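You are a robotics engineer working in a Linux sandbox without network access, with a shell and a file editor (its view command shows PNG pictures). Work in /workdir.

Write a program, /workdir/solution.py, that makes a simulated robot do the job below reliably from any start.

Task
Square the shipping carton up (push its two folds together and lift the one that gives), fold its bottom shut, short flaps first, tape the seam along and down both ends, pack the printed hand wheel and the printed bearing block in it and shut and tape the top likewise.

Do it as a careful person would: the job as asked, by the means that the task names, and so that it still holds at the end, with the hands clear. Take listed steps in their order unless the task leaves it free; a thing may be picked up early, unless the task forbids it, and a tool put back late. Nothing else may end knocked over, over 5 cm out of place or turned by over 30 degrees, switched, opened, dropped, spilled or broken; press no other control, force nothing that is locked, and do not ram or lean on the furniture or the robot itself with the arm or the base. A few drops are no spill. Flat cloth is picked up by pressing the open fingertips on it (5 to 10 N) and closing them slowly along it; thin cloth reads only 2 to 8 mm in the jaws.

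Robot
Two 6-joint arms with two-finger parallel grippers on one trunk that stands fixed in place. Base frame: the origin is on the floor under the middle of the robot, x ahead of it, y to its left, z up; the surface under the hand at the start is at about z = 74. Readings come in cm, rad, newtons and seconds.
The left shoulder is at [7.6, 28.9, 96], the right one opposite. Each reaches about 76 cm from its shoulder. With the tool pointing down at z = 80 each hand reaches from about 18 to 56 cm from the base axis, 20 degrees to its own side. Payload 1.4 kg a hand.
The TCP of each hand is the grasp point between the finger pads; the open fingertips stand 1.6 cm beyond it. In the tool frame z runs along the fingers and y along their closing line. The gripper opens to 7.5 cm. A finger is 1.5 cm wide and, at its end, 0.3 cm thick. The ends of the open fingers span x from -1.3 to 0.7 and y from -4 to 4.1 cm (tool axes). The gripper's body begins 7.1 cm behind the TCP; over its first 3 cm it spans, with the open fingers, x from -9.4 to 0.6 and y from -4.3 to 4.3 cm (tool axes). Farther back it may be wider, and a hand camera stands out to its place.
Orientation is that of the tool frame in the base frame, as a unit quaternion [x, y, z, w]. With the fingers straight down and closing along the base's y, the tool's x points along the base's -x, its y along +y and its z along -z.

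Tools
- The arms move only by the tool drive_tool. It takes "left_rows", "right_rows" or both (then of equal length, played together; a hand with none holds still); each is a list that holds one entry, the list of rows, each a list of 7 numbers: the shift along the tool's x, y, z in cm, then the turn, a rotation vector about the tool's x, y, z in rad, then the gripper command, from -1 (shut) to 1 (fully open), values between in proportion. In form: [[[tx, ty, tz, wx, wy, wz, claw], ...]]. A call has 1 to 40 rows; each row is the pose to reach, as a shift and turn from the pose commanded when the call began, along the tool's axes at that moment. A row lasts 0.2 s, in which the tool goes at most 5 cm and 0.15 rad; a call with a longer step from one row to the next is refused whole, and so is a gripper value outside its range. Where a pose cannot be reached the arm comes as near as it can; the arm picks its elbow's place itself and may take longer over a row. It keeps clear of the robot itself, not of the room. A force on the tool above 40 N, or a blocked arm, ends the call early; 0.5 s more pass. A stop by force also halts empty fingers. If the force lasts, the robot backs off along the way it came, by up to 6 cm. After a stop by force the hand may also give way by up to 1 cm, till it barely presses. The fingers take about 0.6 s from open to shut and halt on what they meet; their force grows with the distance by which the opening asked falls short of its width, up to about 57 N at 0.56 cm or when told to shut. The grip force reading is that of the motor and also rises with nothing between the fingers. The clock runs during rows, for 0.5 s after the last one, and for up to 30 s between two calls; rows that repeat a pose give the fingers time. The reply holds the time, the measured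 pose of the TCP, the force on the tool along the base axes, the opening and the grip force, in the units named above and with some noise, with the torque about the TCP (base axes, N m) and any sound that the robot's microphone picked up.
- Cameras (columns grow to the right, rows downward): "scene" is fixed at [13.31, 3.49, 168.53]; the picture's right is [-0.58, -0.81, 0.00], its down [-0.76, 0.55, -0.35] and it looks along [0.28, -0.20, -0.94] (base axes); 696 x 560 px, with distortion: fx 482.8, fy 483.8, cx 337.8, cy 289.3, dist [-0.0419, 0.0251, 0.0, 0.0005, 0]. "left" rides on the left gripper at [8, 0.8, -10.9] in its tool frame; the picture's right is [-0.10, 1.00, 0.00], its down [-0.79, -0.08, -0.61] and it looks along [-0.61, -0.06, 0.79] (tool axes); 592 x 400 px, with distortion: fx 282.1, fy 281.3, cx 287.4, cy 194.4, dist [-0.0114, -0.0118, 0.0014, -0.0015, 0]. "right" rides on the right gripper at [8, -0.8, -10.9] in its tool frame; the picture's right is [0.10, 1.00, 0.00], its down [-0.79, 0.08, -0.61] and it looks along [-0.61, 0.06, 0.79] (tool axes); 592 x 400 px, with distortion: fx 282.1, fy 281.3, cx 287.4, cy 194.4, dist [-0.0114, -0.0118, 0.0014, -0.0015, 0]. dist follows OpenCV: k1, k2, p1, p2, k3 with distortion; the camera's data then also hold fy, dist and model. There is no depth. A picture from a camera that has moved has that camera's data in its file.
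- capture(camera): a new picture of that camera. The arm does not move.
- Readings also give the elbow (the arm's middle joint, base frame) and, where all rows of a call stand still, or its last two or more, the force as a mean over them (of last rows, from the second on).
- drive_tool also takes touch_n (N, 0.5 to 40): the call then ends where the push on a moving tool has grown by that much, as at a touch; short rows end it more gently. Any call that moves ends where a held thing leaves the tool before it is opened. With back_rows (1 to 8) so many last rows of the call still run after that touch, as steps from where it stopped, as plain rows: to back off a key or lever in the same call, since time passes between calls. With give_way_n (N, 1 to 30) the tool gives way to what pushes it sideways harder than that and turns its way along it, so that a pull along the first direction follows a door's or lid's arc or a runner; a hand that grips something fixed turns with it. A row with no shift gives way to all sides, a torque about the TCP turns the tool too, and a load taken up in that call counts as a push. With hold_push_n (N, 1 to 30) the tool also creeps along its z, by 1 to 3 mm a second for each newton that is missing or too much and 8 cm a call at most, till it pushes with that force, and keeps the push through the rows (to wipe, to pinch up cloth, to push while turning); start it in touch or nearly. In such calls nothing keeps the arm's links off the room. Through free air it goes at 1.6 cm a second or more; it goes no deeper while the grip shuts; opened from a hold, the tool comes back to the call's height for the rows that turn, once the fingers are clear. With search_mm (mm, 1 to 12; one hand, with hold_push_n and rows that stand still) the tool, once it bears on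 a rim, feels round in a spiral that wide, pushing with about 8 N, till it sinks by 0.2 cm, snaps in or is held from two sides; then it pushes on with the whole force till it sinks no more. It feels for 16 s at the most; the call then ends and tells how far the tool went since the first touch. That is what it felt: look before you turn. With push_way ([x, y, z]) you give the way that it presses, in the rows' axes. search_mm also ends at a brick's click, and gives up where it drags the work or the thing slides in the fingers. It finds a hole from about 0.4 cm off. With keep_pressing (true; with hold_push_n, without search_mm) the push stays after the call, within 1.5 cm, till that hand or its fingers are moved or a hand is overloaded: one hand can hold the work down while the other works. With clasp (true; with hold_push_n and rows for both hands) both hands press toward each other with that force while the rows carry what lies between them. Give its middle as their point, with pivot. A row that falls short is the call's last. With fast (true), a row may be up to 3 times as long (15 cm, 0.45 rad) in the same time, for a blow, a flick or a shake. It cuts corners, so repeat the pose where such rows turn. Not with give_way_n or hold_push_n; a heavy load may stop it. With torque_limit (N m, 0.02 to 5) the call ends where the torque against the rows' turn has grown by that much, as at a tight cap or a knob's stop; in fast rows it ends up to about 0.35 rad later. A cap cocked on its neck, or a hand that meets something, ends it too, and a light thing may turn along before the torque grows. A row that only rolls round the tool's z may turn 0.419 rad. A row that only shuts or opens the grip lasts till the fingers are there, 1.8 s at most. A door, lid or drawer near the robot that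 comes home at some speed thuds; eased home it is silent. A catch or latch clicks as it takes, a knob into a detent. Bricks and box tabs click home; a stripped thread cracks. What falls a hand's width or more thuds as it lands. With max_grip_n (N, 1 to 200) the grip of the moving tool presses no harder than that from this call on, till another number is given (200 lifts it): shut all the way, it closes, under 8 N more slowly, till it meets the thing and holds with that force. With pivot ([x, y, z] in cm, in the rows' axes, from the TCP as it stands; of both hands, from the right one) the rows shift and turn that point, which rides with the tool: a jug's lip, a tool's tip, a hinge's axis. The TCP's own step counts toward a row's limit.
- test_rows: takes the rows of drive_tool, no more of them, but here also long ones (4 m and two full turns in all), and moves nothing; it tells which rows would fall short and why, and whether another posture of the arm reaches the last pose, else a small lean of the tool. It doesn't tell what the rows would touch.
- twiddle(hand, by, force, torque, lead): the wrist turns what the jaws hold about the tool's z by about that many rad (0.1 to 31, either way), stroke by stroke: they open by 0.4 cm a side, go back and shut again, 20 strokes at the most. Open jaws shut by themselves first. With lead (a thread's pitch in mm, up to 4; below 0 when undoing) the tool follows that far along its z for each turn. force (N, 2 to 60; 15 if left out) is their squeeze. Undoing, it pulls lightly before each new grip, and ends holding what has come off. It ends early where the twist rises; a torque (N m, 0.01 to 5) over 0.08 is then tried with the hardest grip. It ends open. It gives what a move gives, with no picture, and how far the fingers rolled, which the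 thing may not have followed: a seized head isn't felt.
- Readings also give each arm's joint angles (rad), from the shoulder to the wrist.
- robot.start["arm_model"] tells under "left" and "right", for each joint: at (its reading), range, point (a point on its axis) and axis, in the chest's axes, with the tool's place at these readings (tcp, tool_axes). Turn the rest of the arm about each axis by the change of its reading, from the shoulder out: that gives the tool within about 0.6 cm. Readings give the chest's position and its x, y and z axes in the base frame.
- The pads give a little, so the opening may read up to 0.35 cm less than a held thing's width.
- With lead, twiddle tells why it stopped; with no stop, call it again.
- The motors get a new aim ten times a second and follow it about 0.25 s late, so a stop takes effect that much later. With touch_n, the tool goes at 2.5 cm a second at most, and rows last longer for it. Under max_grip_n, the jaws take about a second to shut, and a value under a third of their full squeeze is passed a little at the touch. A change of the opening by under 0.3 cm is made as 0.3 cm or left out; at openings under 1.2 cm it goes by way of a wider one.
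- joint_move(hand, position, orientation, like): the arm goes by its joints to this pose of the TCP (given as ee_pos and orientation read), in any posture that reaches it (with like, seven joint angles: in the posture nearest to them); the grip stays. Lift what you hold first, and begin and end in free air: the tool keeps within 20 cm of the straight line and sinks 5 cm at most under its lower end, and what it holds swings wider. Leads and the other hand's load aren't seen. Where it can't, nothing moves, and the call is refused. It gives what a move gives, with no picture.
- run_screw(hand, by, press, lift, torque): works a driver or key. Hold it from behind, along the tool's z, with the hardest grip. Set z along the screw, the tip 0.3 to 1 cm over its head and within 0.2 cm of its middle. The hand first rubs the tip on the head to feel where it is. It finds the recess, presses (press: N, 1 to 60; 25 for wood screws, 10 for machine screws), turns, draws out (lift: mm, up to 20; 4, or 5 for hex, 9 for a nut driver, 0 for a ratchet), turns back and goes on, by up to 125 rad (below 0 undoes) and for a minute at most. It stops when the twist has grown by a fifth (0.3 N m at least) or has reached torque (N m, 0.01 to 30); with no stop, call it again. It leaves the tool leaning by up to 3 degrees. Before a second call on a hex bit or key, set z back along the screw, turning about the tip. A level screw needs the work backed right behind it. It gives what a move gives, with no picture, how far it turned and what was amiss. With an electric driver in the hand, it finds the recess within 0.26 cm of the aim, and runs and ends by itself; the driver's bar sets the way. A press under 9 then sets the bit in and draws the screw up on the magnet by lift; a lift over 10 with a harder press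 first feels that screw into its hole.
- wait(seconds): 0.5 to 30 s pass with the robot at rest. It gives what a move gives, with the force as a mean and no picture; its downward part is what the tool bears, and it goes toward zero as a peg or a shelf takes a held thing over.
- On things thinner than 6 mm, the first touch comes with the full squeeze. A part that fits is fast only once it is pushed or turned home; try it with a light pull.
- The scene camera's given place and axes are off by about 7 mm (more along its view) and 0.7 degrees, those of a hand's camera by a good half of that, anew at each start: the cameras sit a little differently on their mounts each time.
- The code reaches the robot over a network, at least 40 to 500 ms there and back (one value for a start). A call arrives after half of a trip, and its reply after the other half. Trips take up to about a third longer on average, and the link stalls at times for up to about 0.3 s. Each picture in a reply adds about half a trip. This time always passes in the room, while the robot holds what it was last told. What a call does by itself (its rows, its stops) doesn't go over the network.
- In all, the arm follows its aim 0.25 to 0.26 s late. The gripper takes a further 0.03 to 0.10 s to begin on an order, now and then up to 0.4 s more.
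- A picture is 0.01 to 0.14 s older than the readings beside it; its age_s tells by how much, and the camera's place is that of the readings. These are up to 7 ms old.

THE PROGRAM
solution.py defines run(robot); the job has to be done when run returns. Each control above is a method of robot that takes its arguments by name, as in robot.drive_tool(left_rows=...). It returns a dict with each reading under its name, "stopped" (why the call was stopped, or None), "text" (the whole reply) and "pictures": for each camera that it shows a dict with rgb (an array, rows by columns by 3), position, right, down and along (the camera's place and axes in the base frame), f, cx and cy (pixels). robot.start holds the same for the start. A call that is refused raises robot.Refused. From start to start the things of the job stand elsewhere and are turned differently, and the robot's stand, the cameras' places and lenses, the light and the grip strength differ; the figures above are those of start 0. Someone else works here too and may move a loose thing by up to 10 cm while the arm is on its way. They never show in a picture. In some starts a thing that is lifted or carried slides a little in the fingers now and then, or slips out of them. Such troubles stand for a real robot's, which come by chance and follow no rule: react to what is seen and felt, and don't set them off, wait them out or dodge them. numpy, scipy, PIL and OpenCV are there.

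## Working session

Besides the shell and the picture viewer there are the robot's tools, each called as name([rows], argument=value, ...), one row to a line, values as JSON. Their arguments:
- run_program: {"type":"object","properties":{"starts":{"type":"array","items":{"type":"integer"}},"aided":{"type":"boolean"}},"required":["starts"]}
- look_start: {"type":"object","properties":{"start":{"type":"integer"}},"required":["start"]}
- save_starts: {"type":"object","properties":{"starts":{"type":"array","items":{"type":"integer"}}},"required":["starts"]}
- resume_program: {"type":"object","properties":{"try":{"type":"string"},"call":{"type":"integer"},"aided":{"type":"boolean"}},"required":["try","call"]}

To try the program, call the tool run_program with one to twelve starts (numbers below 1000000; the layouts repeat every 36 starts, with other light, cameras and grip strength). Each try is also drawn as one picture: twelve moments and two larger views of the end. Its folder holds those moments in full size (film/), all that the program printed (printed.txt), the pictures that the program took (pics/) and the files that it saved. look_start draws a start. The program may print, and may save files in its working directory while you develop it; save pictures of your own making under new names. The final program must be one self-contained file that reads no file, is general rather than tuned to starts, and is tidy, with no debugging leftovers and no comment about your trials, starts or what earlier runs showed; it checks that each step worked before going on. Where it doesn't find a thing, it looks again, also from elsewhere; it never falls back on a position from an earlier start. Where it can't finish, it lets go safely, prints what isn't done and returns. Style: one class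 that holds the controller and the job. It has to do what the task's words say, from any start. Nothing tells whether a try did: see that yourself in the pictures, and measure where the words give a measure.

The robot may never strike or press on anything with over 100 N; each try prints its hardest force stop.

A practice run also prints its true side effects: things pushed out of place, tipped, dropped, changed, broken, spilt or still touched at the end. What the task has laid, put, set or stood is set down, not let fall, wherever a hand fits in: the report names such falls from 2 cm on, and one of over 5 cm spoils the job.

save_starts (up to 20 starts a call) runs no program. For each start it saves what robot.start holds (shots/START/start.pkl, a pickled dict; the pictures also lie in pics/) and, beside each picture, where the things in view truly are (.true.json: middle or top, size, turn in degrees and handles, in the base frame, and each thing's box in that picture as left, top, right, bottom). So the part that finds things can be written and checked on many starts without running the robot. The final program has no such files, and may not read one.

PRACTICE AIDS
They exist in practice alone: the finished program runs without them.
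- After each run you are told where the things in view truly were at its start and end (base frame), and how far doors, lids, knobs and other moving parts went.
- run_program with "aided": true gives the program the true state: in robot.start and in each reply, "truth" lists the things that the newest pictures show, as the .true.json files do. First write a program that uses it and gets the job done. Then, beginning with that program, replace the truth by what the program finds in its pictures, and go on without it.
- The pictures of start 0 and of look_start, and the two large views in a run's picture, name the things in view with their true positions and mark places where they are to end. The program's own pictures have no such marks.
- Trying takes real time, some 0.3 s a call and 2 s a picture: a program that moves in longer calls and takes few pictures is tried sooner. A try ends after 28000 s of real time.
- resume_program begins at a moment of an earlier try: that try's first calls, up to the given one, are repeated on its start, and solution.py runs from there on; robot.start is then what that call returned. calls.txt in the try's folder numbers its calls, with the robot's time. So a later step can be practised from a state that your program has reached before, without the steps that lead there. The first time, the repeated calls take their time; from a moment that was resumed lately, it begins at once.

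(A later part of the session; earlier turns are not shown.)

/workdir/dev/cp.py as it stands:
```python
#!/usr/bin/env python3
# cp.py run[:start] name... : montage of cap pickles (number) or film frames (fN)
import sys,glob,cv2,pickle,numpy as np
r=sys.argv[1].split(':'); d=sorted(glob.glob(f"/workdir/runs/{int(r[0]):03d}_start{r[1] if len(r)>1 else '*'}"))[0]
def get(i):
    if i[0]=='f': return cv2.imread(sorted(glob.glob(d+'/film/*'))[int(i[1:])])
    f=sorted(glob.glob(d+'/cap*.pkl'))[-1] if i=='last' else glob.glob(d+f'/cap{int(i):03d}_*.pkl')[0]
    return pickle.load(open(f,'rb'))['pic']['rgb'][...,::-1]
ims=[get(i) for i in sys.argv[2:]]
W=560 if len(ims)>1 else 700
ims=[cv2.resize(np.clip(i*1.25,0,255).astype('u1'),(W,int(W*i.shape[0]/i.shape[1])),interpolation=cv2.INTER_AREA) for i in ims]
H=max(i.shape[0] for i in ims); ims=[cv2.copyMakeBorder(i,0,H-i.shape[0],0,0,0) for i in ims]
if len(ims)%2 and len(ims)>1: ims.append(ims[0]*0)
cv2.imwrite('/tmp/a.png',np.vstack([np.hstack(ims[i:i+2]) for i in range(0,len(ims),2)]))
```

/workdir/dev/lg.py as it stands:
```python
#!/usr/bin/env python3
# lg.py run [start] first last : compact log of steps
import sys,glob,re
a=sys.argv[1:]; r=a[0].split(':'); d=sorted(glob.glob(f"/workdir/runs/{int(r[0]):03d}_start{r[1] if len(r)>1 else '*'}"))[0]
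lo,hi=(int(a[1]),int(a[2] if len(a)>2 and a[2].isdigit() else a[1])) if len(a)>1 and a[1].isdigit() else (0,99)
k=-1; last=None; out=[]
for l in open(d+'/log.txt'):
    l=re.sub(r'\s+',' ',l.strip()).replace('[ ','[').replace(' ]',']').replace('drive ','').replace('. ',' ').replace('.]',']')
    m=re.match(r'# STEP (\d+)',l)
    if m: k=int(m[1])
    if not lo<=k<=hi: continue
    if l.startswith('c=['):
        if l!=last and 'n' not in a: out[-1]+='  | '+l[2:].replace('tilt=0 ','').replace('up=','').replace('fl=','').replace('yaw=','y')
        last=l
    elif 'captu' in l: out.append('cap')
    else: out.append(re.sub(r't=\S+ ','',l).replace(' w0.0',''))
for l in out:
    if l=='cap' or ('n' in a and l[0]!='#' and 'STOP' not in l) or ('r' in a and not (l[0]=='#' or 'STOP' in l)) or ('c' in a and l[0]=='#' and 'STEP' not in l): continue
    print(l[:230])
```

run_program(starts=[132,140,141,142,143,144,145,146,147,148,149,150], aided=true)

```text
start 132: the program ran to its end; ended at 1168 s after 442 calls; force stops 0; side effects: none; picture: runs/112_start132/film.png
truly, at the start (base frame, cm): shipping carton middle [53.2, -15.5, 74.2], turned -90.0 degrees; printed hand wheel middle [51.7, 12.2, 75.5], turned -105.0 degrees; shipping carton inside top [49.0, -15.5, 81.8], turned -90.0 degrees; printed bearing block middle [68.2, -0.7, 75.7], turned 129.0 degrees; shipping carton front bottom flap middle [44.6, -15.5, 74.2], turned to 0.0 degrees (shut 90.0, open 0.0); shipping carton back bottom flap middle [44.6, -30.5, 75.1], turned to 0.0 degrees (shut 90.0, open 0.0); shipping carton left bottom flap middle [45.0, -12.5, 74.8], turned to 0.0 degrees (shut 90.0, open 0.0); shipping carton left wall middle [53.2, -12.5, 74.8], turned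 to 2.0 degrees (shut 90.0, open 0.0); shipping carton back wall middle [53.2, -30.5, 75.1], turned to 178.0 degrees (shut 90.0, open 0.0); shipping carton left top flap middle [61.4, -12.5, 74.8], turned to 0.0 degrees (shut 90.0, open 0.0); shipping carton front top flap middle [61.8, -15.5, 74.2], turned to 0.0 degrees (shut 90.0, open 0.0); shipping carton back top flap middle [61.8, -30.5, 75.1], turned to 0.0 degrees (shut 90.0, open 0.0)
truly, at the end (base frame, cm): shipping carton middle [49.7, 8.9, 79.0], turned -16.0 degrees; printed bearing block middle [48.9, 4.8, 76.4], turned 164.0 degrees; red tape gun middle [56.8, -54.2, 76.9], turned 9.0 degrees; stepper driver middle [51.5, -69.0, 75.1], turned 82.0 degrees; stepper driver middle [58.9, -69.0, 75.1], turned -5.0 degrees; stepper driver middle [47.7, -74.5, 75.1], turned -90.0 degrees; stepper driver middle [55.2, -74.5, 75.1], turned -98.0 degrees; stepper driver middle [62.7, -74.5, 75.1], turned 100.0 degrees; fan mount middle [44.2, -91.0, 74.7], turned -90.0 degrees; control unit middle [58.2, -91.0, 78.6], turned -90.0 degrees
truly, parts that move: shipping carton front bottom flap turns from 90 (shut) to 0 (open) degrees: 0 at the start, -0.5 to 90.4 on the way, 90 at the end; shipping carton back bottom flap turns from 90 (shut) to 0 (open) degrees: 0 at the start, -6.5 to 90.5 on the way, 90 at the end; shipping carton left bottom flap turns from 90 (shut) to 0 (open) degrees: 0 at the start, -0.3 to 157.7 on the way, 89.9 at the end; shipping carton left wall turns from 90 (shut) to 0 (open) degrees: 2 at the start, 2 to 135 on the way, 88.8 at the end; shipping carton back wall turns from 90 (shut) to 0 (open) degrees: 178 at the start, 45 to 178 on the way, 91.2 at the end; shipping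 carton left top flap turns from 90 (shut) to 0 (open) degrees: 0 at the start, -7.5 to 155.8 on the way, 95 at the end; shipping carton front top flap turns from 90 (shut) to 0 (open) degrees: 0 at the start, -17.3 to 90.6 on the way, 90.6 at the end; shipping carton back top flap turns from 90 (shut) to 0 (open) degrees: 0 at the start, -13.8 to 90.5 on the way, 90.4 at the end
END None calls 442 t 1168 err [ 0.1 -0.1]
Done: the carton is packed and taped.

start 140: the program ran to its end; ended at 1146 s after 445 calls; force stops 0; side effects: none; picture: runs/112_start140/film.png
truly, at the start (base frame, cm): shipping carton middle [50.5, -11.6, 74.2], turned -97.0 degrees; printed hand wheel middle [37.0, 5.3, 75.5], turned -48.0 degrees; shipping carton inside top [46.3, -11.1, 81.8], turned -97.0 degrees; printed bearing block middle [57.7, 7.7, 75.7], turned -157.0 degrees; shipping carton back bottom flap middle [40.0, -25.4, 75.1], turned to 0.0 degrees (shut 90.0, open 0.0); shipping carton front bottom flap middle [41.9, -10.5, 74.2], turned to 0.0 degrees (shut 90.0, open 0.0); shipping carton left bottom flap middle [42.7, -7.6, 74.8], turned to 0.0 degrees (shut 90.0, open 0.0); shipping carton back wall middle [48.6, -26.5, 75.1], turned to 178.0 degrees (shut 90.0, open 0.0); shipping carton left wall middle [50.9, -8.6, 74.8], turned to 2.0 degrees (shut 90.0, open 0.0); shipping carton back top flap middle [57.1, -27.6, 75.1], turned to 0.0 degrees (shut 90.0, open 0.0); shipping carton front top flap middle [59.0, -12.7, 74.2], turned to 0.0 degrees (shut 90.0, open 0.0); shipping carton left top flap middle [59.0, -9.7, 74.8], turned to 0.0 degrees (shut 90.0, open 0.0); red tape gun middle [45.7, -51.1, 76.9], turned -12.0 degrees
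truly, at the end (base frame, cm): shipping carton middle [46.8, 6.6, 79.0], turned -13.0 degrees; printed hand wheel middle [41.8, -3.5, 76.2], turned 79.0 degrees; red tape gun middle [45.3, -50.7, 76.9], turned -13.0 degrees; stepper driver middle [41.5, -64.0, 75.1], turned 82.0 degrees; stepper driver middle [48.9, -64.0, 75.1], turned -5.0 degrees; stepper driver middle [37.7, -69.5, 75.1], turned -90.0 degrees; stepper driver middle [45.2, -69.5, 75.1], turned -98.0 degrees; stepper driver middle [52.7, -69.5, 75.1], turned 100.0 degrees; fan mount middle [34.2, -86.0, 74.7], turned -90.0 degrees; control unit middle [48.2, -86.0, 78.6], turned -90.0 degrees; shipping carton back wall middle [43.7, -8.4, 79.0], turned to 91.3 degrees (shut 90.0, open 0.0)
truly, parts that move: shipping carton back bottom flap turns from 90 (shut) to 0 (open) degrees: 0 at the start, -5.3 to 90.6 on the way, 90 at the end; shipping carton front bottom flap turns from 90 (shut) to 0 (open) degrees: 0 at the start, -0.4 to 90.6 on the way, 90 at the end; shipping carton left bottom flap turns from 90 (shut) to 0 (open) degrees: 0 at the start, 0 to 158.2 on the way, 89.9 at the end; shipping carton back wall turns from 90 (shut) to 0 (open) degrees: 178 at the start, 45 to 178 on the way, 91.3 at the end; shipping carton left wall turns from 90 (shut) to 0 (open) degrees: 2 at the start, 2 to 135 on the way, 88.7 at the end; shipping carton back top flap turns from 90 (shut) to 0 (open) degrees: 0 at the start, -0.6 to 90.5 on the way, 90.4 at the end; shipping carton front top flap turns from 90 (shut) to 0 (open) degrees: 0 at the start, -0.5 to 90.6 on the way, 90.5 at the end; shipping carton left top flap turns from 90 (shut) to 0 (open) degrees: 0 at the start, -6.5 to 155.7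 on the way, 94.9 at the end
T18 tape the top @346: the gun was moved tape>take_gun>see_close
T19 tape the top @350: the gun was moved tape>take_gun>see_close
END None calls 445 t 1146 err [-0.5  0.3]
Done: the carton is packed and taped.

start 141: the program ran to its end; ended at 1250 s after 455 calls; force stops 0; side effects: none; picture: runs/112_start141/film.png
truly, at the start (base frame, cm): shipping carton middle [35.1, 2.4, 74.2], turned -77.0 degrees; printed hand wheel middle [36.1, 21.6, 75.5], turned 172.0 degrees; shipping carton inside top [31.0, 1.4, 81.8], turned -77.0 degrees; printed bearing block middle [46.0, 24.4, 75.7], turned 140.0 degrees; shipping carton front bottom flap middle [26.7, 0.4, 74.2], turned to 0.0 degrees (shut 90.0, open 0.0); shipping carton left bottom flap middle [26.4, 3.4, 74.8], turned to 0.0 degrees (shut 90.0, open 0.0); shipping carton back bottom flap middle [30.1, -14.2, 75.1], turned to 0.0 degrees (shut 90.0, open 0.0); shipping carton left wall middle [34.5, 5.3, 74.8], turned to 2.0 degrees (shut 90.0, open 0.0); shipping carton back wall middle [38.5, -12.2, 75.1], turned to 178.0 degrees (shut 90.0, open 0.0); shipping carton left top flap middle [42.5, 7.2, 74.8], turned to 0.0 degrees (shut 90.0, open 0.0); shipping carton front top flap middle [43.5, 4.3, 74.2], turned to 0.0 degrees (shut 90.0, open 0.0); shipping carton back top flap middle [46.9, -10.3, 75.1], turned to 0.0 degrees (shut 90.0, open 0.0); carton leaflet middle [65.8, 1.4, 87.3], turned -100.0 degrees; red tape gun middle [38.7, -41.5, 76.9], turned 9.0 degrees
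truly, at the end (base frame, cm): shipping carton middle [33.5, -15.2, 79.0], turned 139.0 degrees; printed hand wheel middle [35.4, -9.5, 76.1], turned -95.0 degrees; shipping carton inside top [38.6, -9.4, 74.8], turned 139.0 degrees; printed bearing block middle [36.9, -2.4, 76.4], turned -59.0 degrees; red tape gun middle [38.2, -41.3, 76.9], turned 9.0 degrees; stepper driver middle [36.5, -54.0, 75.1], turned 82.0 degrees; stepper driver middle [32.7, -59.5, 75.1], turned -90.0 degrees; stepper driver middle [43.9, -54.0, 75.1], turned -5.0 degrees; stepper driver middle [40.2, -59.5, 75.1], turned -98.0 degrees; stepper driver middle [47.7, -59.5, 75.1], turned 100.0 degrees; shipping carton left wall middle [46.6, -16.4, 79.0], turned to 89.6 degrees (shut 90.0, open 0.0); shipping carton front top flap middle [36.1, -12.3, 83.8], turned to 90.4 degrees (shut 90.0, open 0.0); shipping carton left top flap middle [43.7, -14.0, 83.0], turned to 95.9 degrees (shut 90.0, open 0.0); fan mount middle [29.2, -76.0, 74.7], turned -90.0 degrees; shipping carton front bottom flap middle [36.1, -12.3, 74.2], turned to 90.0 degrees (shut 90.0, open 0.0); control unit middle [43.2, -76.0, 78.6], turned -90.0 degrees
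truly, parts that move: shipping carton front bottom flap turns from 90 (shut) to 0 (open) degrees: 0 at the start, -0.8 to 90.6 on the way, 90 at the end; shipping carton left bottom flap turns from 90 (shut) to 0 (open) degrees: 0 at the start, 0 to 158.5 on the way, 90.8 at the end; shipping carton back bottom flap turns from 90 (shut) to 0 (open) degrees: 0 at the start, -3.3 to 90.6 on the way, 90 at the end; shipping carton left wall turns from 90 (shut) to 0 (open) degrees: 2 at the start, 2 to 135 on the way, 89.6 at the end; shipping carton back wall turns from 90 (shut) to 0 (open) degrees: 178 at the start, 45 to 178 on the way, 90.4 at the end; shipping carton left top flap turns from 90 (shut) to 0 (open) degrees: 0 at the start, -0.5 to 158 on the way, 95.9 at the end; shipping carton front top flap turns from 90 (shut) to 0 (open) degrees: 0 at the start, -1.2 to 90.5 on the way, 90.4 at the end; shipping carton back top flap turns from 90 (shut) to 0 (open) degrees: 0 at the start, -0.2 to 90.6 on the way, 90.6 at the end
T12 pack the block @259: the block was moved pack>pick>see_close
T20 tape the top @434: the right arm was held back tape>leave_seam
END None calls 455 t 1250 err [-0.1  0.1]
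Done: the carton is packed and taped.

start 142: the program ran to its end; ended at 161 s after 100 calls; force stops 0; side effects: none; picture: runs/112_start142/film.png
truly, at the start (base frame, cm): shipping carton middle [48.2, -20.5, 74.2], turned -90.0 degrees; printed hand wheel middle [37.2, 2.3, 75.5], turned 176.0 degrees; shipping carton inside top [44.0, -20.5, 81.8], turned -90.0 degrees; printed bearing block middle [55.1, -5.3, 75.7], turned -33.0 degrees; shipping carton back bottom flap middle [39.6, -35.5, 75.1], turned to 0.0 degrees (shut 90.0, open 0.0); shipping carton front bottom flap middle [39.6, -20.5, 74.2], turned to 0.0 degrees (shut 90.0, open 0.0); shipping carton back wall middle [48.2, -35.5, 75.1], turned to 178.0 degrees (shut 90.0, open 0.0); shipping carton left bottom flap middle [40.0, -17.5, 74.8], turned to 0.0 degrees (shut 90.0, open 0.0); shipping carton left wall middle [48.2, -17.5, 74.8], turned to 2.0 degrees (shut 90.0, open 0.0); shipping carton back top flap middle [56.8, -35.5, 75.1], turned to 0.0 degrees (shut 90.0, open 0.0); shipping carton front top flap middle [56.8, -20.5, 74.2], turned to 0.0 degrees (shut 90.0, open 0.0); shipping carton left top flap middle [56.4, -17.5, 74.8], turned to 0.0 degrees (shut 90.0, open 0.0); red tape gun middle [51.6, -59.1, 76.9], turned 10.0 degrees
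truly, at the end (base frame, cm): shipping carton middle [48.2, -20.5, 74.2], turned -90.0 degrees; printed hand wheel middle [37.2, 2.3, 75.5], turned 176.0 degrees; shipping carton inside top [44.0, -20.5, 81.8], turned -90.0 degrees; printed bearing block middle [52.8, 8.5, 75.4], turned -1.0 degrees; shipping carton back bottom flap middle [39.6, -35.5, 75.1], turned to 0.0 degrees (shut 90.0, open 0.0); shipping carton back wall middle [48.2, -35.5, 75.1], turned to 178.0 degrees (shut 90.0, open 0.0); red tape gun middle [51.6, -59.1, 76.9], turned 10.0 degrees; shipping carton front bottom flap middle [39.6, -20.5, 74.2], turned to 0.0 degrees (shut 90.0, open 0.0); shipping carton back top flap middle [56.8, -35.5, 75.1], turned to 0.0 degrees (shut 90.0, open 0.0); shipping carton left bottom flap middle [40.0, -17.5, 74.8], turned to 0.0 degrees (shut 90.0, open 0.0); shipping carton left wall middle [48.2, -17.5, 74.8], turned to 2.0 degrees (shut 90.0, open 0.0); stepper driver middle [53.9, -74.0, 75.1], turned -5.0 degrees; shipping carton front top flap middle [56.8, -20.5, 74.2], turned to 0.0 degrees (shut 90.0, open 0.0)
truly, parts that move: shipping carton back bottom flap turns from 90 (shut) to 0 (open) degrees: 0 at the start, 0 to 0 on the way, 0 at the end; shipping carton front bottom flap turns from 90 (shut) to 0 (open) degrees: 0 at the start, 0 to 0 on the way, 0 at the end; shipping carton back wall turns from 90 (shut) to 0 (open) degrees: 178 at the start, 178 to 178 on the way, 178 at the end; shipping carton left bottom flap turns from 90 (shut) to 0 (open) degrees: 0 at the start, 0 to 0 on the way, 0 at the end; shipping carton left wall turns from 90 (shut) to 0 (open) degrees: 2 at the start, 2 to 2 on the way, 2 at the end; shipping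 carton back top flap turns from 90 (shut) to 0 (open) degrees: 0 at the start, 0 to 0 on the way, 0 at the end; shipping carton front top flap turns from 90 (shut) to 0 (open) degrees: 0 at the start, 0 to 0 on the way, 0 at the end; shipping carton left top flap turns from 90 (shut) to 0 (open) degrees: 0 at the start, 0 to 0 on the way, 0 at the end
T1 open the flat carton @31: stopped in row 5 (left hand): the held thing left the tool; the commanded p open_up>make_room>clear_away>store>set_down>travel
T1 open the flat carton @55: the block is not to be seen find_missing
T1 open the flat carton @77: the block is not to be seen find_missing
T1 open the flat carton @99: the block is not to be seen find_missing
Not done: could not open the flat carton nor do what comes after it. Last trouble: the block is not to be seen

start 143: the program ran to its end; ended at 1225 s after 433 calls; force stops 0; side effects: none; picture: runs/112_start143/film.png
truly, at the start (base frame, cm): shipping carton middle [43.7, -18.2, 74.2], turned -65.0 degrees; printed hand wheel middle [49.7, 3.3, 75.5], turned 33.0 degrees; shipping carton inside top [39.9, -20.0, 81.8], turned -65.0 degrees; printed bearing block middle [42.8, 2.0, 75.7], turned 86.0 degrees; shipping carton left bottom flap middle [34.9, -19.0, 74.8], turned to 0.0 degrees (shut 90.0, open 0.0); shipping carton front bottom flap middle [35.9, -21.9, 74.2], turned to 0.0 degrees (shut 90.0, open 0.0); shipping carton back bottom flap middle [42.2, -35.5, 75.1], turned to 0.0 degrees (shut 90.0, open 0.0); shipping carton left wall middle [42.4, -15.5, 74.8], turned to 2.0 degrees (shut 90.0, open 0.0); shipping carton back wall middle [50.0, -31.8, 75.1], turned to 178.0 degrees (shut 90.0, open 0.0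); shipping carton left top flap middle [49.9, -12.0, 74.8], turned to 0.0 degrees (shut 90.0, open 0.0); shipping carton front top flap middle [51.5, -14.6, 74.2], turned to 0.0 degrees (shut 90.0, open 0.0); shipping carton back top flap middle [57.9, -28.1, 75.1], turned to 0.0 degrees (shut 90.0, open 0.0)
truly, at the end (base frame, cm): shipping carton middle [48.2, 8.4, 79.0], turned -13.0 degrees; printed hand wheel middle [43.6, -1.1, 76.1], turned 85.0 degrees; red tape gun middle [60.6, -55.2, 76.9], turned 2.0 degrees; stepper driver middle [53.9, -69.0, 75.1], turned -5.0 degrees; stepper driver middle [46.5, -69.0, 75.1], turned 82.0 degrees; stepper driver middle [50.2, -74.5, 75.1], turned -98.0 degrees; stepper driver middle [57.7, -74.5, 75.1], turned 100.0 degrees; stepper driver middle [42.7, -74.5, 75.1], turned -90.0 degrees; control unit middle [53.2, -91.0, 78.6], turned -90.0 degrees; fan mount middle [39.2, -91.0, 74.7], turned -90.0 degrees; control board leaflet middle [78.6, -91.0, 87.3], turned -90.0 degrees
truly, parts that move: shipping carton left bottom flap turns from 90 (shut) to 0 (open) degrees: 0 at the start, 0 to 158.4 on the way, 89.9 at the end; shipping carton front bottom flap turns from 90 (shut) to 0 (open) degrees: 0 at the start, -0.8 to 90.6 on the way, 90.1 at the end; shipping carton back bottom flap turns from 90 (shut) to 0 (open) degrees: 0 at the start, -6.5 to 90.6 on the way, 90.1 at the end; shipping carton left wall turns from 90 (shut) to 0 (open) degrees: 2 at the start, 2 to 135 on the way, 88.6 at the end; shipping carton back wall turns from 90 (shut) to 0 (open) degrees: 178 at the start, 45 to 178 on the way, 91.4 at the end; shipping carton left top flap turns from 90 (shut) to 0 (open) degrees: 0 at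 the start, -8.2 to 155.9 on the way, 95 at the end; shipping carton front top flap turns from 90 (shut) to 0 (open) degrees: 0 at the start, -0.7 to 90.6 on the way, 90.5 at the end; shipping carton back top flap turns from 90 (shut) to 0 (open) degrees: 0 at the start, -0.8 to 90.5 on the way, 90.4 at the end
END None calls 433 t 1225 err [-0.7 -0. ]
Done: the carton is packed and taped.

start 144: the program ran to its end; ended at 1298 s after 458 calls; force stops 0; side effects: none; picture: runs/112_start144/film.png
truly, at the start (base frame, cm): shipping carton middle [37.8, -14.4, 74.2], turned -90.0 degrees; printed hand wheel middle [34.2, 3.4, 75.5], turned -122.0 degrees; shipping carton inside top [33.6, -14.3, 81.8], turned -90.0 degrees; printed bearing block middle [45.7, 2.8, 75.7], turned -108.0 degrees; shipping carton back wall middle [37.7, -29.3, 75.1], turned to 178.0 degrees (shut 90.0, open 0.0); shipping carton back bottom flap middle [29.1, -29.3, 75.1], turned to 0.0 degrees (shut 90.0, open 0.0); shipping carton back top flap middle [46.4, -29.4, 75.1], turned to 0.0 degrees (shut 90.0, open 0.0); shipping carton front bottom flap middle [29.2, -14.3, 74.2], turned to 0.0 degrees (shut 90.0, open 0.0); shipping carton left wall middle [37.8, -11.3, 74.8], turned to 2.0 degrees (shut 90.0, open 0.0); shipping carton left bottom flap middle [29.6, -11.3, 74.8], turned to 0.0 degrees (shut 90.0, open 0.0); shipping carton front top flap middle [46.4, -14.4, 74.2], turned to 0.0 degrees (shut 90.0, open 0.0); shipping carton left top flap middle [46.0, -11.4, 74.8], turned to 0.0 degrees (shut 90.0, open 0.0); red tape gun middle [46.5, -56.8, 76.9], turned 1.0 degrees
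truly, at the end (base frame, cm): shipping carton middle [46.4, 6.9, 79.0], turned -14.0 degrees; printed hand wheel middle [44.2, -2.7, 75.9], turned -134.0 degrees; printed bearing block middle [41.6, 3.7, 76.4], turned -8.0 degrees; red tape gun middle [47.1, -57.4, 76.9], turned 3.0 degrees; stepper driver middle [41.5, -69.0, 75.1], turned 82.0 degrees; stepper driver middle [48.9, -69.0, 75.1], turned -5.0 degrees; stepper driver middle [37.7, -74.5, 75.1], turned -90.0 degrees; stepper driver middle [45.2, -74.5, 75.1], turned -98.0 degrees; stepper driver middle [52.7, -74.5, 75.1], turned 100.0 degrees; control unit middle [48.2, -91.0, 78.6], turned -90.0 degrees; control board leaflet middle [73.6, -91.0, 87.3], turned -90.0 degrees
truly, parts that move: shipping carton back wall turns from 90 (shut) to 0 (open) degrees: 178 at the start, 45 to 178 on the way, 91.4 at the end; shipping carton back bottom flap turns from 90 (shut) to 0 (open) degrees: 0 at the start, -6.8 to 90.6 on the way, 90 at the end; shipping carton back top flap turns from 90 (shut) to 0 (open) degrees: 0 at the start, -0.7 to 90.5 on the way, 90.4 at the end; shipping carton front bottom flap turns from 90 (shut) to 0 (open) degrees: 0 at the start, -0.4 to 90.6 on the way, 90 at the end; shipping carton left wall turns from 90 (shut) to 0 (open) degrees: 2 at the start, 2 to 135 on the way, 88.6 at the end; shipping carton left bottom flap turns from 90 (shut) to 0 (open) degrees: 0 at the start, -0.7 to 159 on the way, 89.9 at the end; shipping carton front top flap turns from 90 (shut) to 0 (open) degrees: 0 at the start, -1.2 to 90.6 on the way, 90.6 at the end; shipping carton left top flap turns from 90 (shut) to 0 (open) degrees: 0 at the start, -8 to 155.9 on the way, 95.5 at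 the end
T14 pack the wheel @288: the fingers missed the wheel pack
END None calls 458 t 1298 err [ 0.4 -0.3]
Done: the carton is packed and taped.

start 145: the program ran to its end; ended at 1253 s after 453 calls; force stops 0; side effects: none; picture: runs/112_start145/film.png
truly, at the start (base frame, cm): shipping carton middle [44.7, -16.2, 74.2], turned -99.0 degrees; printed hand wheel middle [37.1, 8.5, 75.5], turned 1.0 degrees; shipping carton inside top [40.6, -15.6, 81.8], turned -99.0 degrees; printed bearing block middle [39.1, 0.3, 75.7], turned 19.0 degrees; shipping carton back bottom flap middle [33.8, -29.7, 75.1], turned to 0.0 degrees (shut 90.0, open 0.0); shipping carton back wall middle [42.4, -31.0, 75.1], turned to 178.0 degrees (shut 90.0, open 0.0); shipping carton front bottom flap middle [36.2, -14.9, 74.2], turned to 0.0 degrees (shut 90.0, open 0.0); shipping carton left bottom flap middle [37.1, -12.0, 74.8], turned to 0.0 degrees (shut 90.0, open 0.0); shipping carton left wall middle [45.2, -13.3, 74.8], turned to 2.0 degrees (shut 90.0, open 0.0); shipping carton back top flap middle [50.9, -32.4, 75.1], turned to 0.0 degrees (shut 90.0, open 0.0); shipping carton front top flap middle [53.2, -17.6, 74.2], turned to 0.0 degrees (shut 90.0, open 0.0); shipping carton left top flap middle [53.3, -14.6, 74.8], turned to 0.0 degrees (shut 90.0, open 0.0); red tape gun middle [46.8, -55.9, 76.9], turned 6.0 degrees; carton leaflet middle [68.3, -14.8, 87.3], turned -91.0 degrees
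truly, at the end (base frame, cm): shipping carton middle [42.7, 2.2, 79.0], turned -17.0 degrees; printed hand wheel middle [35.7, -7.0, 76.2], turned 124.0 degrees; red tape gun middle [46.8, -55.8, 76.9], turned 6.0 degrees; stepper driver middle [41.5, -69.0, 75.1], turned 82.0 degrees; stepper driver middle [48.9, -69.0, 75.1], turned -5.0 degrees; stepper driver middle [37.7, -74.5, 75.1], turned -90.0 degrees; stepper driver middle [45.2, -74.5, 75.1], turned -98.0 degrees; stepper driver middle [52.7, -74.5, 75.1], turned 100.0 degrees; control unit middle [48.2, -91.0, 78.6], turned -90.0 degrees; fan mount middle [34.2, -91.0, 74.7], turned -90.0 degrees
truly, parts that move: shipping carton back bottom flap turns from 90 (shut) to 0 (open) degrees: 0 at the start, -6.9 to 90.7 on the way, 90.1 at the end; shipping carton back wall turns from 90 (shut) to 0 (open) degrees: 178 at the start, 45 to 178 on the way, 90.5 at the end; shipping carton front bottom flap turns from 90 (shut) to 0 (open) degrees: 0 at the start, -0.4 to 90.6 on the way, 90 at the end; shipping carton left bottom flap turns from 90 (shut) to 0 (open) degrees: 0 at the start, 0 to 158.3 on the way, 90 at the end; shipping carton left wall turns from 90 (shut) to 0 (open) degrees: 2 at the start, 2 to 135 on the way, 89.5 at the end; shipping carton back top flap turns from 90 (shut) to 0 (open) degrees: 0 at the start, -0.8 to 90.8 on the way, 90.7 at the end; shipping carton front top flap turns from 90 (shut) to 0 (open) degrees: 0 at the start, -0.5 to 90.9 on the way, 90.9 at the end; shipping carton left top flap turns from 90 (shut) to 0 (open) degrees: 0 at the start, -7.2 to 157.5 on the way, 99.3 at the end
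END None calls 453 t 1252 err [0.3 0.1]
Done: the carton is packed and taped.

start 146: the program ran to its end; ended at 1231 s after 444 calls; force stops 0; side effects: none; picture: runs/112_start146/film.png
truly, at the start (base frame, cm): shipping carton middle [40.9, -0.9, 74.2], turned -79.0 degrees; printed hand wheel middle [60.6, 23.9, 75.5], turned 101.0 degrees; shipping carton inside top [36.7, -1.8, 81.8], turned -79.0 degrees; printed bearing block middle [36.4, 21.2, 75.7], turned 141.0 degrees; shipping carton back bottom flap middle [35.3, -17.3, 75.1], turned to 0.0 degrees (shut 90.0, open 0.0); shipping carton front bottom flap middle [32.4, -2.6, 74.2], turned to 0.0 degrees (shut 90.0, open 0.0); shipping carton right bottom flap middle [36.3, -20.2, 74.4], turned to -0.0 degrees (shut 90.0, open 0.0); shipping carton left bottom flap middle [32.2, 0.4, 74.8], turned to 0.0 degrees (shut 90.0, open 0.0); shipping carton back wall middle [43.8, -15.6, 75.1], turned to 178.0 degrees (shut 90.0, open 0.0); shipping carton right wall middle [44.4, -18.6, 74.4], turned to 2.0 degrees (shut 90.0, open 0.0); shipping carton left wall middle [40.3, 2.0, 74.8], turned to 2.0 degrees (shut 90.0, open 0.0); shipping carton back top flap middle [52.3, -13.9, 75.1], turned to 0.0 degrees (shut 90.0, open 0.0); shipping carton front top flap middle [49.3, 0.8, 74.2], turned to 0.0 degrees (shut 90.0, open 0.0); shipping carton right top flap middle [52.5, -16.9, 74.4], turned to -0.0 degrees (shut 90.0, open 0.0); shipping carton left top flap middle [48.3, 3.7, 74.8], turned to 0.0 degrees (shut 90.0, open 0.0); red tape gun middle [44.3, -34.9, 76.9], turned 5.0 degrees
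truly, at the end (base frame, cm): shipping carton middle [44.5, -1.6, 79.0], turned -27.0 degrees; printed hand wheel middle [35.6, -8.8, 76.2], turned -165.0 degrees; fan mount middle [34.2, -76.0, 74.7], turned -90.0 degrees
truly, parts that move: shipping carton back bottom flap turns from 90 (shut) to 0 (open) degrees: 0 at the start, -5 to 90.5 on the way, 90 at the end; shipping carton front bottom flap turns from 90 (shut) to 0 (open) degrees: 0 at the start, -0.9 to 90.6 on the way, 90 at the end; shipping carton right bottom flap turns from 90 (shut) to 0 (open) degrees: -0 at the start, -4.5 to 158.1 on the way, 90.4 at the end; shipping carton left bottom flap turns from 90 (shut) to 0 (open) degrees: 0 at the start, 0 to 159.1 on the way, 89.7 at the end; shipping carton back wall turns from 90 (shut) to 0 (open) degrees: 178 at the start, 45 to 178 on the way, 90.4 at the end; shipping carton right wall turns from 90 (shut) to 0 (open) degrees: 2 at the start, 2 to 135 on the way, 89.6 at the end; shipping carton left wall turns from 90 (shut) to 0 (open) degrees: 2 at the start, 2 to 135 on the way, 89.6 at the end; shipping carton back top flap turns from 90 (shut) to 0 (open) degrees: 0 at the start, -1.2 to 90.7 on the way, 90.7 at the end
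END None calls 444 t 1230 err [-0.8 -0.1]
Done: the carton is packed and taped.

start 147: the program ran to its end; ended at 1150 s after 442 calls; force stops 0; side effects: none; picture: runs/112_start147/film.png
truly, at the start (base frame, cm): shipping carton middle [46.9, -19.8, 74.2], turned -101.0 degrees; printed hand wheel middle [31.4, 0.3, 75.5], turned 110.0 degrees; shipping carton inside top [42.8, -19.0, 81.8], turned -101.0 degrees; printed bearing block middle [41.8, 2.6, 75.7], turned -29.0 degrees; shipping carton back bottom flap middle [35.7, -32.9, 75.1], turned to 0.0 degrees (shut 90.0, open 0.0); shipping carton front bottom flap middle [38.5, -18.2, 74.2], turned to 0.0 degrees (shut 90.0, open 0.0); shipping carton left bottom flap middle [39.4, -15.3, 74.8], turned to 0.0 degrees (shut 90.0, open 0.0); shipping carton back wall middle [44.2, -34.5, 75.1], turned to 178.0 degrees (shut 90.0, open 0.0); shipping carton left wall middle [47.5, -16.8, 74.8], turned to 2.0 degrees (shut 90.0, open 0.0); shipping carton back top flap middle [52.7, -36.1, 75.1], turned to 0.0 degrees (shut 90.0, open 0.0); shipping carton front top flap middle [55.4, -21.4, 74.2], turned to 0.0 degrees (shut 90.0, open 0.0); shipping carton left top flap middle [55.6, -18.3, 74.8], turned to 0.0 degrees (shut 90.0, open 0.0)
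truly, at the end (base frame, cm): shipping carton middle [46.7, 4.1, 79.0], turned -16.0 degrees; printed hand wheel middle [44.7, -6.1, 75.9], turned -163.0 degrees; shipping carton inside top [44.6, -3.3, 74.8], turned -16.0 degrees; printed bearing block middle [43.0, 1.0, 76.4], turned 162.0 degrees; red tape gun middle [47.9, -60.7, 76.9], turned 2.0 degrees; stepper driver middle [41.5, -74.0, 75.1], turned 82.0 degrees; stepper driver middle [48.9, -74.0, 75.1], turned -5.0 degrees; stepper driver middle [37.7, -79.5, 75.1], turned -90.0 degrees; stepper driver middle [45.2, -79.5, 75.1], turned -98.0 degrees; stepper driver middle [52.7, -79.5, 75.1], turned 100.0 degrees; control unit middle [48.2, -96.0, 78.6], turned -90.0 degrees
truly, parts that move: shipping carton back bottom flap turns from 90 (shut) to 0 (open) degrees: 0 at the start, -4.8 to 90.6 on the way, 90 at the end; shipping carton front bottom flap turns from 90 (shut) to 0 (open) degrees: 0 at the start, -0.6 to 90.5 on the way, 90 at the end; shipping carton left bottom flap turns from 90 (shut) to 0 (open) degrees: 0 at the start, -0.2 to 157.7 on the way, 89.7 at the end; shipping carton back wall turns from 90 (shut) to 0 (open) degrees: 178 at the start, 45 to 178 on the way, 91.6 at the end; shipping carton left wall turns from 90 (shut) to 0 (open) degrees: 2 at the start, 2 to 135 on the way, 88.4 at the end; shipping carton back top flap turns from 90 (shut) to 0 (open) degrees: 0 at the start, -1.3 to 90.4 on the way, 90.3 at the end; shipping carton front top flap turns from 90 (shut) to 0 (open) degrees: 0 at the start, 0 to 90.5 on the way, 90.5 at the end; shipping carton left top flap turns from 90 (shut) to 0 (open) degrees: 0 at the start, -6.8 to 154.4 on the way, 94.1 at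 the end
T9 tape the bottom @162: stopped in row 7 (right hand): the held thing left the tool; the commanded  tape>lift_gun
END None calls 442 t 1150 err [-0.4  0. ]
Done: the carton is packed and taped.

start 148: the program ran to its end; ended at 1237 s after 454 calls; force stops 0; side effects: none; picture: runs/112_start148/film.png
truly, at the start (base frame, cm): shipping carton middle [44.4, -4.4, 74.2], turned -90.0 degrees; printed hand wheel middle [36.5, 17.6, 75.5], turned 164.0 degrees; shipping carton inside top [40.2, -4.4, 81.8], turned -90.0 degrees; printed bearing block middle [44.9, 16.7, 75.7], turned -101.0 degrees; shipping carton front bottom flap middle [35.8, -4.4, 74.2], turned to 0.0 degrees (shut 90.0, open 0.0); shipping carton left bottom flap middle [36.1, -1.4, 74.8], turned to 0.0 degrees (shut 90.0, open 0.0); shipping carton back bottom flap middle [35.9, -19.4, 75.1], turned to 0.0 degrees (shut 90.0, open 0.0); shipping carton left wall middle [44.4, -1.4, 74.8], turned to 2.0 degrees (shut 90.0, open 0.0); shipping carton back wall middle [44.5, -19.4, 75.1], turned to 178.0 degrees (shut 90.0, open 0.0); shipping carton left top flap middle [52.6, -1.3, 74.8], turned to 0.0 degrees (shut 90.0, open 0.0); shipping carton front top flap middle [53.0, -4.4, 74.2], turned to 0.0 degrees (shut 90.0, open 0.0); shipping carton back top flap middle [53.1, -19.3, 75.1], turned to 0.0 degrees (shut 90.0, open 0.0); red tape gun middle [43.6, -39.4, 76.9], turned 14.0 degrees
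truly, at the end (base frame, cm): shipping carton middle [47.1, 5.8, 79.0], turned -15.0 degrees; printed hand wheel middle [42.3, -3.8, 76.1], turned -67.0 degrees; red tape gun middle [43.3, -39.0, 76.9], turned 14.0 degrees; stepper driver middle [41.5, -59.0, 75.1], turned 82.0 degrees; stepper driver middle [48.9, -59.0, 75.1], turned -5.0 degrees; stepper driver middle [37.7, -64.5, 75.1], turned -90.0 degrees; stepper driver middle [45.2, -64.5, 75.1], turned -98.0 degrees; stepper driver middle [52.7, -64.5, 75.1], turned 100.0 degrees; shipping carton back wall middle [43.4, -9.1, 79.0], turned to 90.7 degrees (shut 90.0, open 0.0); shipping carton back top flap middle [44.4, -5.4, 83.8], turned to 90.5 degrees (shut 90.0, open 0.0); shipping carton back bottom flap middle [44.4, -5.4, 74.2], turned to 90.0 degrees (shut 90.0, open 0.0); fan mount middle [34.2, -81.0, 74.7], turned -90.0 degrees; control unit middle [48.2, -81.0, 78.6], turned -90.0 degrees; shipping carton right top flap middle [51.9, -3.4, 83.1], turned to 94.1 degrees (shut 90.0, open 0.0); shipping carton right wall middle [55.6, -4.3, 79.0], turned to 89.3 degrees (shut 90.0, open 0.0); shipping carton left top flap middle [38.6, 0.1, 83.0], turned to 95.9 degrees (shut 90.0, open 0.0)
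truly, parts that move: shipping carton front bottom flap turns from 90 (shut) to 0 (open) degrees: 0 at the start, -0.2 to 90.6 on the way, 90 at the end; shipping carton left bottom flap turns from 90 (shut) to 0 (open) degrees: 0 at the start, 0 to 158.1 on the way, 89.8 at the end; shipping carton back bottom flap turns from 90 (shut) to 0 (open) degrees: 0 at the start, -6 to 90.7 on the way, 90 at the end; shipping carton left wall turns from 90 (shut) to 0 (open) degrees: 2 at the start, 2 to 135 on the way, 89.3 at the end; shipping carton back wall turns from 90 (shut) to 0 (open) degrees: 178 at the start, 45 to 178 on the way, 90.7 at the end; shipping carton left top flap turns from 90 (shut) to 0 (open) degrees: 0 at the start, -5.3 to 155.6 on the way, 95.9 at the end; shipping carton front top flap turns from 90 (shut) to 0 (open) degrees: 0 at the start, -0.5 to 90.7 on the way, 90.6 at the end; shipping carton back top flap turns from 90 (shut) to 0 (open) degrees: 0 at the start, -0.4 to 90.6 on the way, 90.5 at the end
END None calls 454 t 1236 err [-0.1 -0.1]
Done: the carton is packed and taped.

start 149: the program ran to its end; ended at 1324 s after 438 calls; force stops 0; side effects: none; picture: runs/112_start149/film.png
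truly, at the start (base frame, cm): shipping carton middle [43.2, -20.5, 74.2], turned -90.0 degrees; printed hand wheel middle [30.4, 1.7, 75.5], turned -97.0 degrees; shipping carton inside top [39.0, -20.5, 81.8], turned -90.0 degrees; printed bearing block middle [53.9, -5.1, 75.7], turned -125.0 degrees; shipping carton back bottom flap middle [34.6, -35.5, 75.1], turned to 0.0 degrees (shut 90.0, open 0.0); shipping carton front bottom flap middle [34.6, -20.5, 74.2], turned to 0.0 degrees (shut 90.0, open 0.0); shipping carton back wall middle [43.2, -35.5, 75.1], turned to 178.0 degrees (shut 90.0, open 0.0); shipping carton left bottom flap middle [35.0, -17.5, 74.8], turned to 0.0 degrees (shut 90.0, open 0.0); shipping carton left wall middle [43.2, -17.5, 74.8], turned to 2.0 degrees (shut 90.0, open 0.0); shipping carton back top flap middle [51.8, -35.5, 75.1], turned to 0.0 degrees (shut 90.0, open 0.0); shipping carton front top flap middle [51.8, -20.5, 74.2], turned to 0.0 degrees (shut 90.0, open 0.0); shipping carton left top flap middle [51.4, -17.5, 74.8], turned to 0.0 degrees (shut 90.0, open 0.0); red tape gun middle [46.6, -59.1, 76.9], turned 10.0 degrees; carton leaflet middle [76.6, -30.0, 87.3], turned -90.0 degrees
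truly, at the end (base frame, cm): shipping carton middle [46.6, 6.7, 79.0], turned -14.0 degrees; printed hand wheel middle [44.4, -3.5, 75.9], turned 23.0 degrees; shipping carton inside top [44.8, -0.8, 74.8], turned -14.0 degrees; printed bearing block middle [42.1, 3.0, 76.4], turned -13.0 degrees; red tape gun middle [47.0, -58.6, 76.9], turned 11.0 degrees; stepper driver middle [41.5, -74.0, 75.1], turned 82.0 degrees; stepper driver middle [48.9, -74.0, 75.1], turned -5.0 degrees; stepper driver middle [37.7, -79.5, 75.1], turned -90.0 degrees; stepper driver middle [45.2, -79.5, 75.1], turned -98.0 degrees; stepper driver middle [52.7, -79.5, 75.1], turned 100.0 degrees; control unit middle [48.2, -96.0, 78.6], turned -90.0 degrees; fan mount middle [34.2, -96.0, 74.7], turned -90.0 degrees
truly, parts that move: shipping carton back bottom flap turns from 90 (shut) to 0 (open) degrees: 0 at the start, -6.5 to 90.7 on the way, 90 at the end; shipping carton front bottom flap turns from 90 (shut) to 0 (open) degrees: 0 at the start, -0.8 to 90.6 on the way, 90 at the end; shipping carton back wall turns from 90 (shut) to 0 (open) degrees: 178 at the start, 45 to 178 on the way, 90.1 at the end; shipping carton left bottom flap turns from 90 (shut) to 0 (open) degrees: 0 at the start, 0 to 157.8 on the way, 89.7 at the end; shipping carton left wall turns from 90 (shut) to 0 (open) degrees: 2 at the start, 2 to 135 on the way, 89.8 at the end; shipping carton back top flap turns from 90 (shut) to 0 (open) degrees: 0 at the start, -0.8 to 90.8 on the way, 90.7 at the end; shipping carton front top flap turns from 90 (shut) to 0 (open) degrees: 0 at the start, -0.2 to 90.8 on the way, 90.8 at the end; shipping carton left top flap turns from 90 (shut) to 0 (open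) degrees: 0 at the start, -7.2 to 156.6 on the way, 98 at the end
END None calls 438 t 1323 err [0.1 0.2]
Done: the carton is packed and taped.

start 150: the program ran to its end; ended at 1244 s after 457 calls; force stops 0; side effects: none; picture: runs/112_start150/film.png
truly, at the start (base frame, cm): shipping carton middle [47.1, -20.2, 74.2], turned -75.0 degrees; printed hand wheel middle [46.2, 1.4, 75.5], turned 130.0 degrees; shipping carton inside top [43.0, -21.4, 81.8], turned -75.0 degrees; printed bearing block middle [36.6, -1.6, 75.7], turned 74.0 degrees; shipping carton left bottom flap middle [38.4, -19.5, 74.8], turned to 0.0 degrees (shut 90.0, open 0.0); shipping carton front bottom flap middle [38.8, -22.5, 74.2], turned to 0.0 degrees (shut 90.0, open 0.0); shipping carton back bottom flap middle [42.8, -37.0, 75.1], turned to 0.0 degrees (shut 90.0, open 0.0); shipping carton left wall middle [46.3, -17.3, 74.8], turned to 2.0 degrees (shut 90.0, open 0.0); shipping carton back wall middle [51.1, -34.7, 75.1], turned to 178.0 degrees (shut 90.0, open 0.0); shipping carton left top flap middle [54.2, -15.1, 74.8], turned to 0.0 degrees (shut 90.0, open 0.0); shipping carton front top flap middle [55.4, -17.9, 74.2], turned to 0.0 degrees (shut 90.0, open 0.0); shipping carton back top flap middle [59.4, -32.4, 75.1], turned to 0.0 degrees (shut 90.0, open 0.0)
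truly, at the end (base frame, cm): shipping carton middle [48.8, 3.4, 79.0], turned -20.0 degrees; printed hand wheel middle [43.3, -4.9, 76.1], turned -100.0 degrees; printed bearing block middle [47.7, -0.4, 76.4], turned -20.0 degrees; red tape gun middle [53.3, -56.1, 76.9], turned 15.0 degrees; stepper driver middle [46.5, -74.0, 75.1], turned 82.0 degrees; stepper driver middle [53.9, -74.0, 75.1], turned -5.0 degrees; stepper driver middle [50.2, -79.5, 75.1], turned -98.0 degrees; stepper driver middle [57.7, -79.5, 75.1], turned 100.0 degrees; control unit middle [53.2, -96.0, 78.6], turned -90.0 degrees; fan mount middle [39.2, -96.0, 74.7], turned -90.0 degrees
truly, parts that move: shipping carton left bottom flap turns from 90 (shut) to 0 (open) degrees: 0 at the start, 0 to 158.5 on the way, 89.9 at the end; shipping carton front bottom flap turns from 90 (shut) to 0 (open) degrees: 0 at the start, -0.6 to 90.5 on the way, 90.1 at the end; shipping carton back bottom flap turns from 90 (shut) to 0 (open) degrees: 0 at the start, -5.6 to 90.5 on the way, 90.1 at the end; shipping carton left wall turns from 90 (shut) to 0 (open) degrees: 2 at the start, 2 to 135 on the way, 88.6 at the end; shipping carton back wall turns from 90 (shut) to 0 (open) degrees: 178 at the start, 45 to 178 on the way, 91.4 at the end; shipping carton left top flap turns from 90 (shut) to 0 (open) degrees: 0 at the start, -6.3 to 155.6 on the way, 94.5 at the end; shipping carton front top flap turns from 90 (shut) to 0 (open) degrees: 0 at the start, -1.6 to 90.5 on the way, 90.5 at the end; shipping carton back top flap turns from 90 (shut) to 0 (open) degrees: 0 at the start, -1.1 to 90.5 on the way, 90.4 at the end
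END None calls 457 t 1243 err [-0.  -0.3]
Done: the carton is packed and taped.
```

```bash
cd /workdir && cp -r src /tmp/src_112 && ls runs/112_start142 | grep cap | tr '\n' ' '; python3 dev/lg.py 112:142 1 1 | head -24; python3 dev/cp.py 112:142 $(ls runs/112_start142 | grep cap | cut -c4-6 | awk '$1>31' | head -4)
```

```text
cap002_scene.pkl cap005_left.pkl cap008_left.pkl cap011_left.pkl cap015_right.pkl cap018_right.pkl cap021_right.pkl cap022_scene.pkl cap024_scene.pkl cap025_scene.pkl cap027_left.pkl cap033_scene.pkl cap036_scene.pkl cap039_left.pkl cap040_scene.pkl cap045_right.pkl cap046_scene.pkl cap049_right.pkl cap050_scene.pkl cap054_left.pkl cap055_scene.pkl cap057_scene.pkl cap059_scene.pkl cap062_left.pkl cap063_scene.pkl cap067_right.pkl cap068_scene.pkl cap071_right.pkl cap072_scene.pkl cap076_left.pkl cap077_scene.pkl cap079_scene.pkl cap081_scene.pkl cap084_left.pkl cap085_scene.pkl cap089_right.pkl cap090_scene.pkl cap093_right.pkl cap094_scene.pkl cap098_left.pkl cap099_scene.pkl # STEP 1 open the flat carton call 25
[26] l18 [53.2 -3.5 81.7] F[0.4 -0.4 0.2] w7.49  | [48.2 -28.1 74.7] +b y-0 sh=2 0 0 0 -|0 0 0 -
# CLOSE block [55.2 -5.2 75.7] -33 [0.1 0.1 0]
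[28] l6 [54.4 -4.5 76.2] F[-4 1.9 0.9] w7.49
[29] l5 [54.5 -4.5 76.1] F[-1.3 1.1 -0.5] w2.7
[30] l5 [53.2 -3.5 81.7] F[4.1 -3.2 -1.4] w2.7
[31] l5 [52.6 6.3 81.9] F[0.4 0.3 -0.1] STOP stopped in row 5 (left hand): the held thing left the tool; the commanded pose is now the measured one
# T1 open the flat carton @31: stopped in row 5 (left hand): the held thing left the tool; the commanded p open_up>make_room>clear_away>store>set_down>travel
# LOOSE
[32] wait t=71.6
# SEEN c=[48.1 -27.9 74.4] up=+b yaw=-1 tilsh=2 fl=0 0 0 0|0 0 0 0 mis0.01 ERR [-0.1 0.1] 1 sh-0
[34] l11 [46.9 40.8 86.2] F[-0.3 0.2 1.1]  | [48.2 -28.2 74.5] +b y0 sh=2 - - - -|- - - -
[35] joint JOINT [46.9 40.8 86.1][46.9 40.8 86.1]
[37] l10 [28.3 17.2 102] F[2.8 -1.6 1.9] w7.49
[38] wait t=81.0
[41] l11 [30.7 47.9 97.2] F[-0.6 -0.7 0.5] w7.49
[42] r14 [28.4 -16.8 101.9] F[-0.1 -0.9 0.5] w7.49  | [48.2 -28.1 74.7] +b y-0 sh=2 0 0 0 -|0 0 0 -
[43] joint JOINT [28.5 -16.8 102][28.4 -16.7 102]
[44] wait t=90.7
[47] r5 [38.7 -10.7 102.3] F[-3.6 -2.8 -2] w7.49
[48] wait t=94.4
[51] r12 [29.3 -48.2 96.9] F[1.6 -2 1.1] w7.49  | [48.2 -28 74.7] +b y0 tilt=1 sh=2 0 0 0 -|0 - 0 -
[52] l9 [25.2 24.8 102] F[0.5 -0.4 -1.1] w7.49
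[53] wait t=101.9
```

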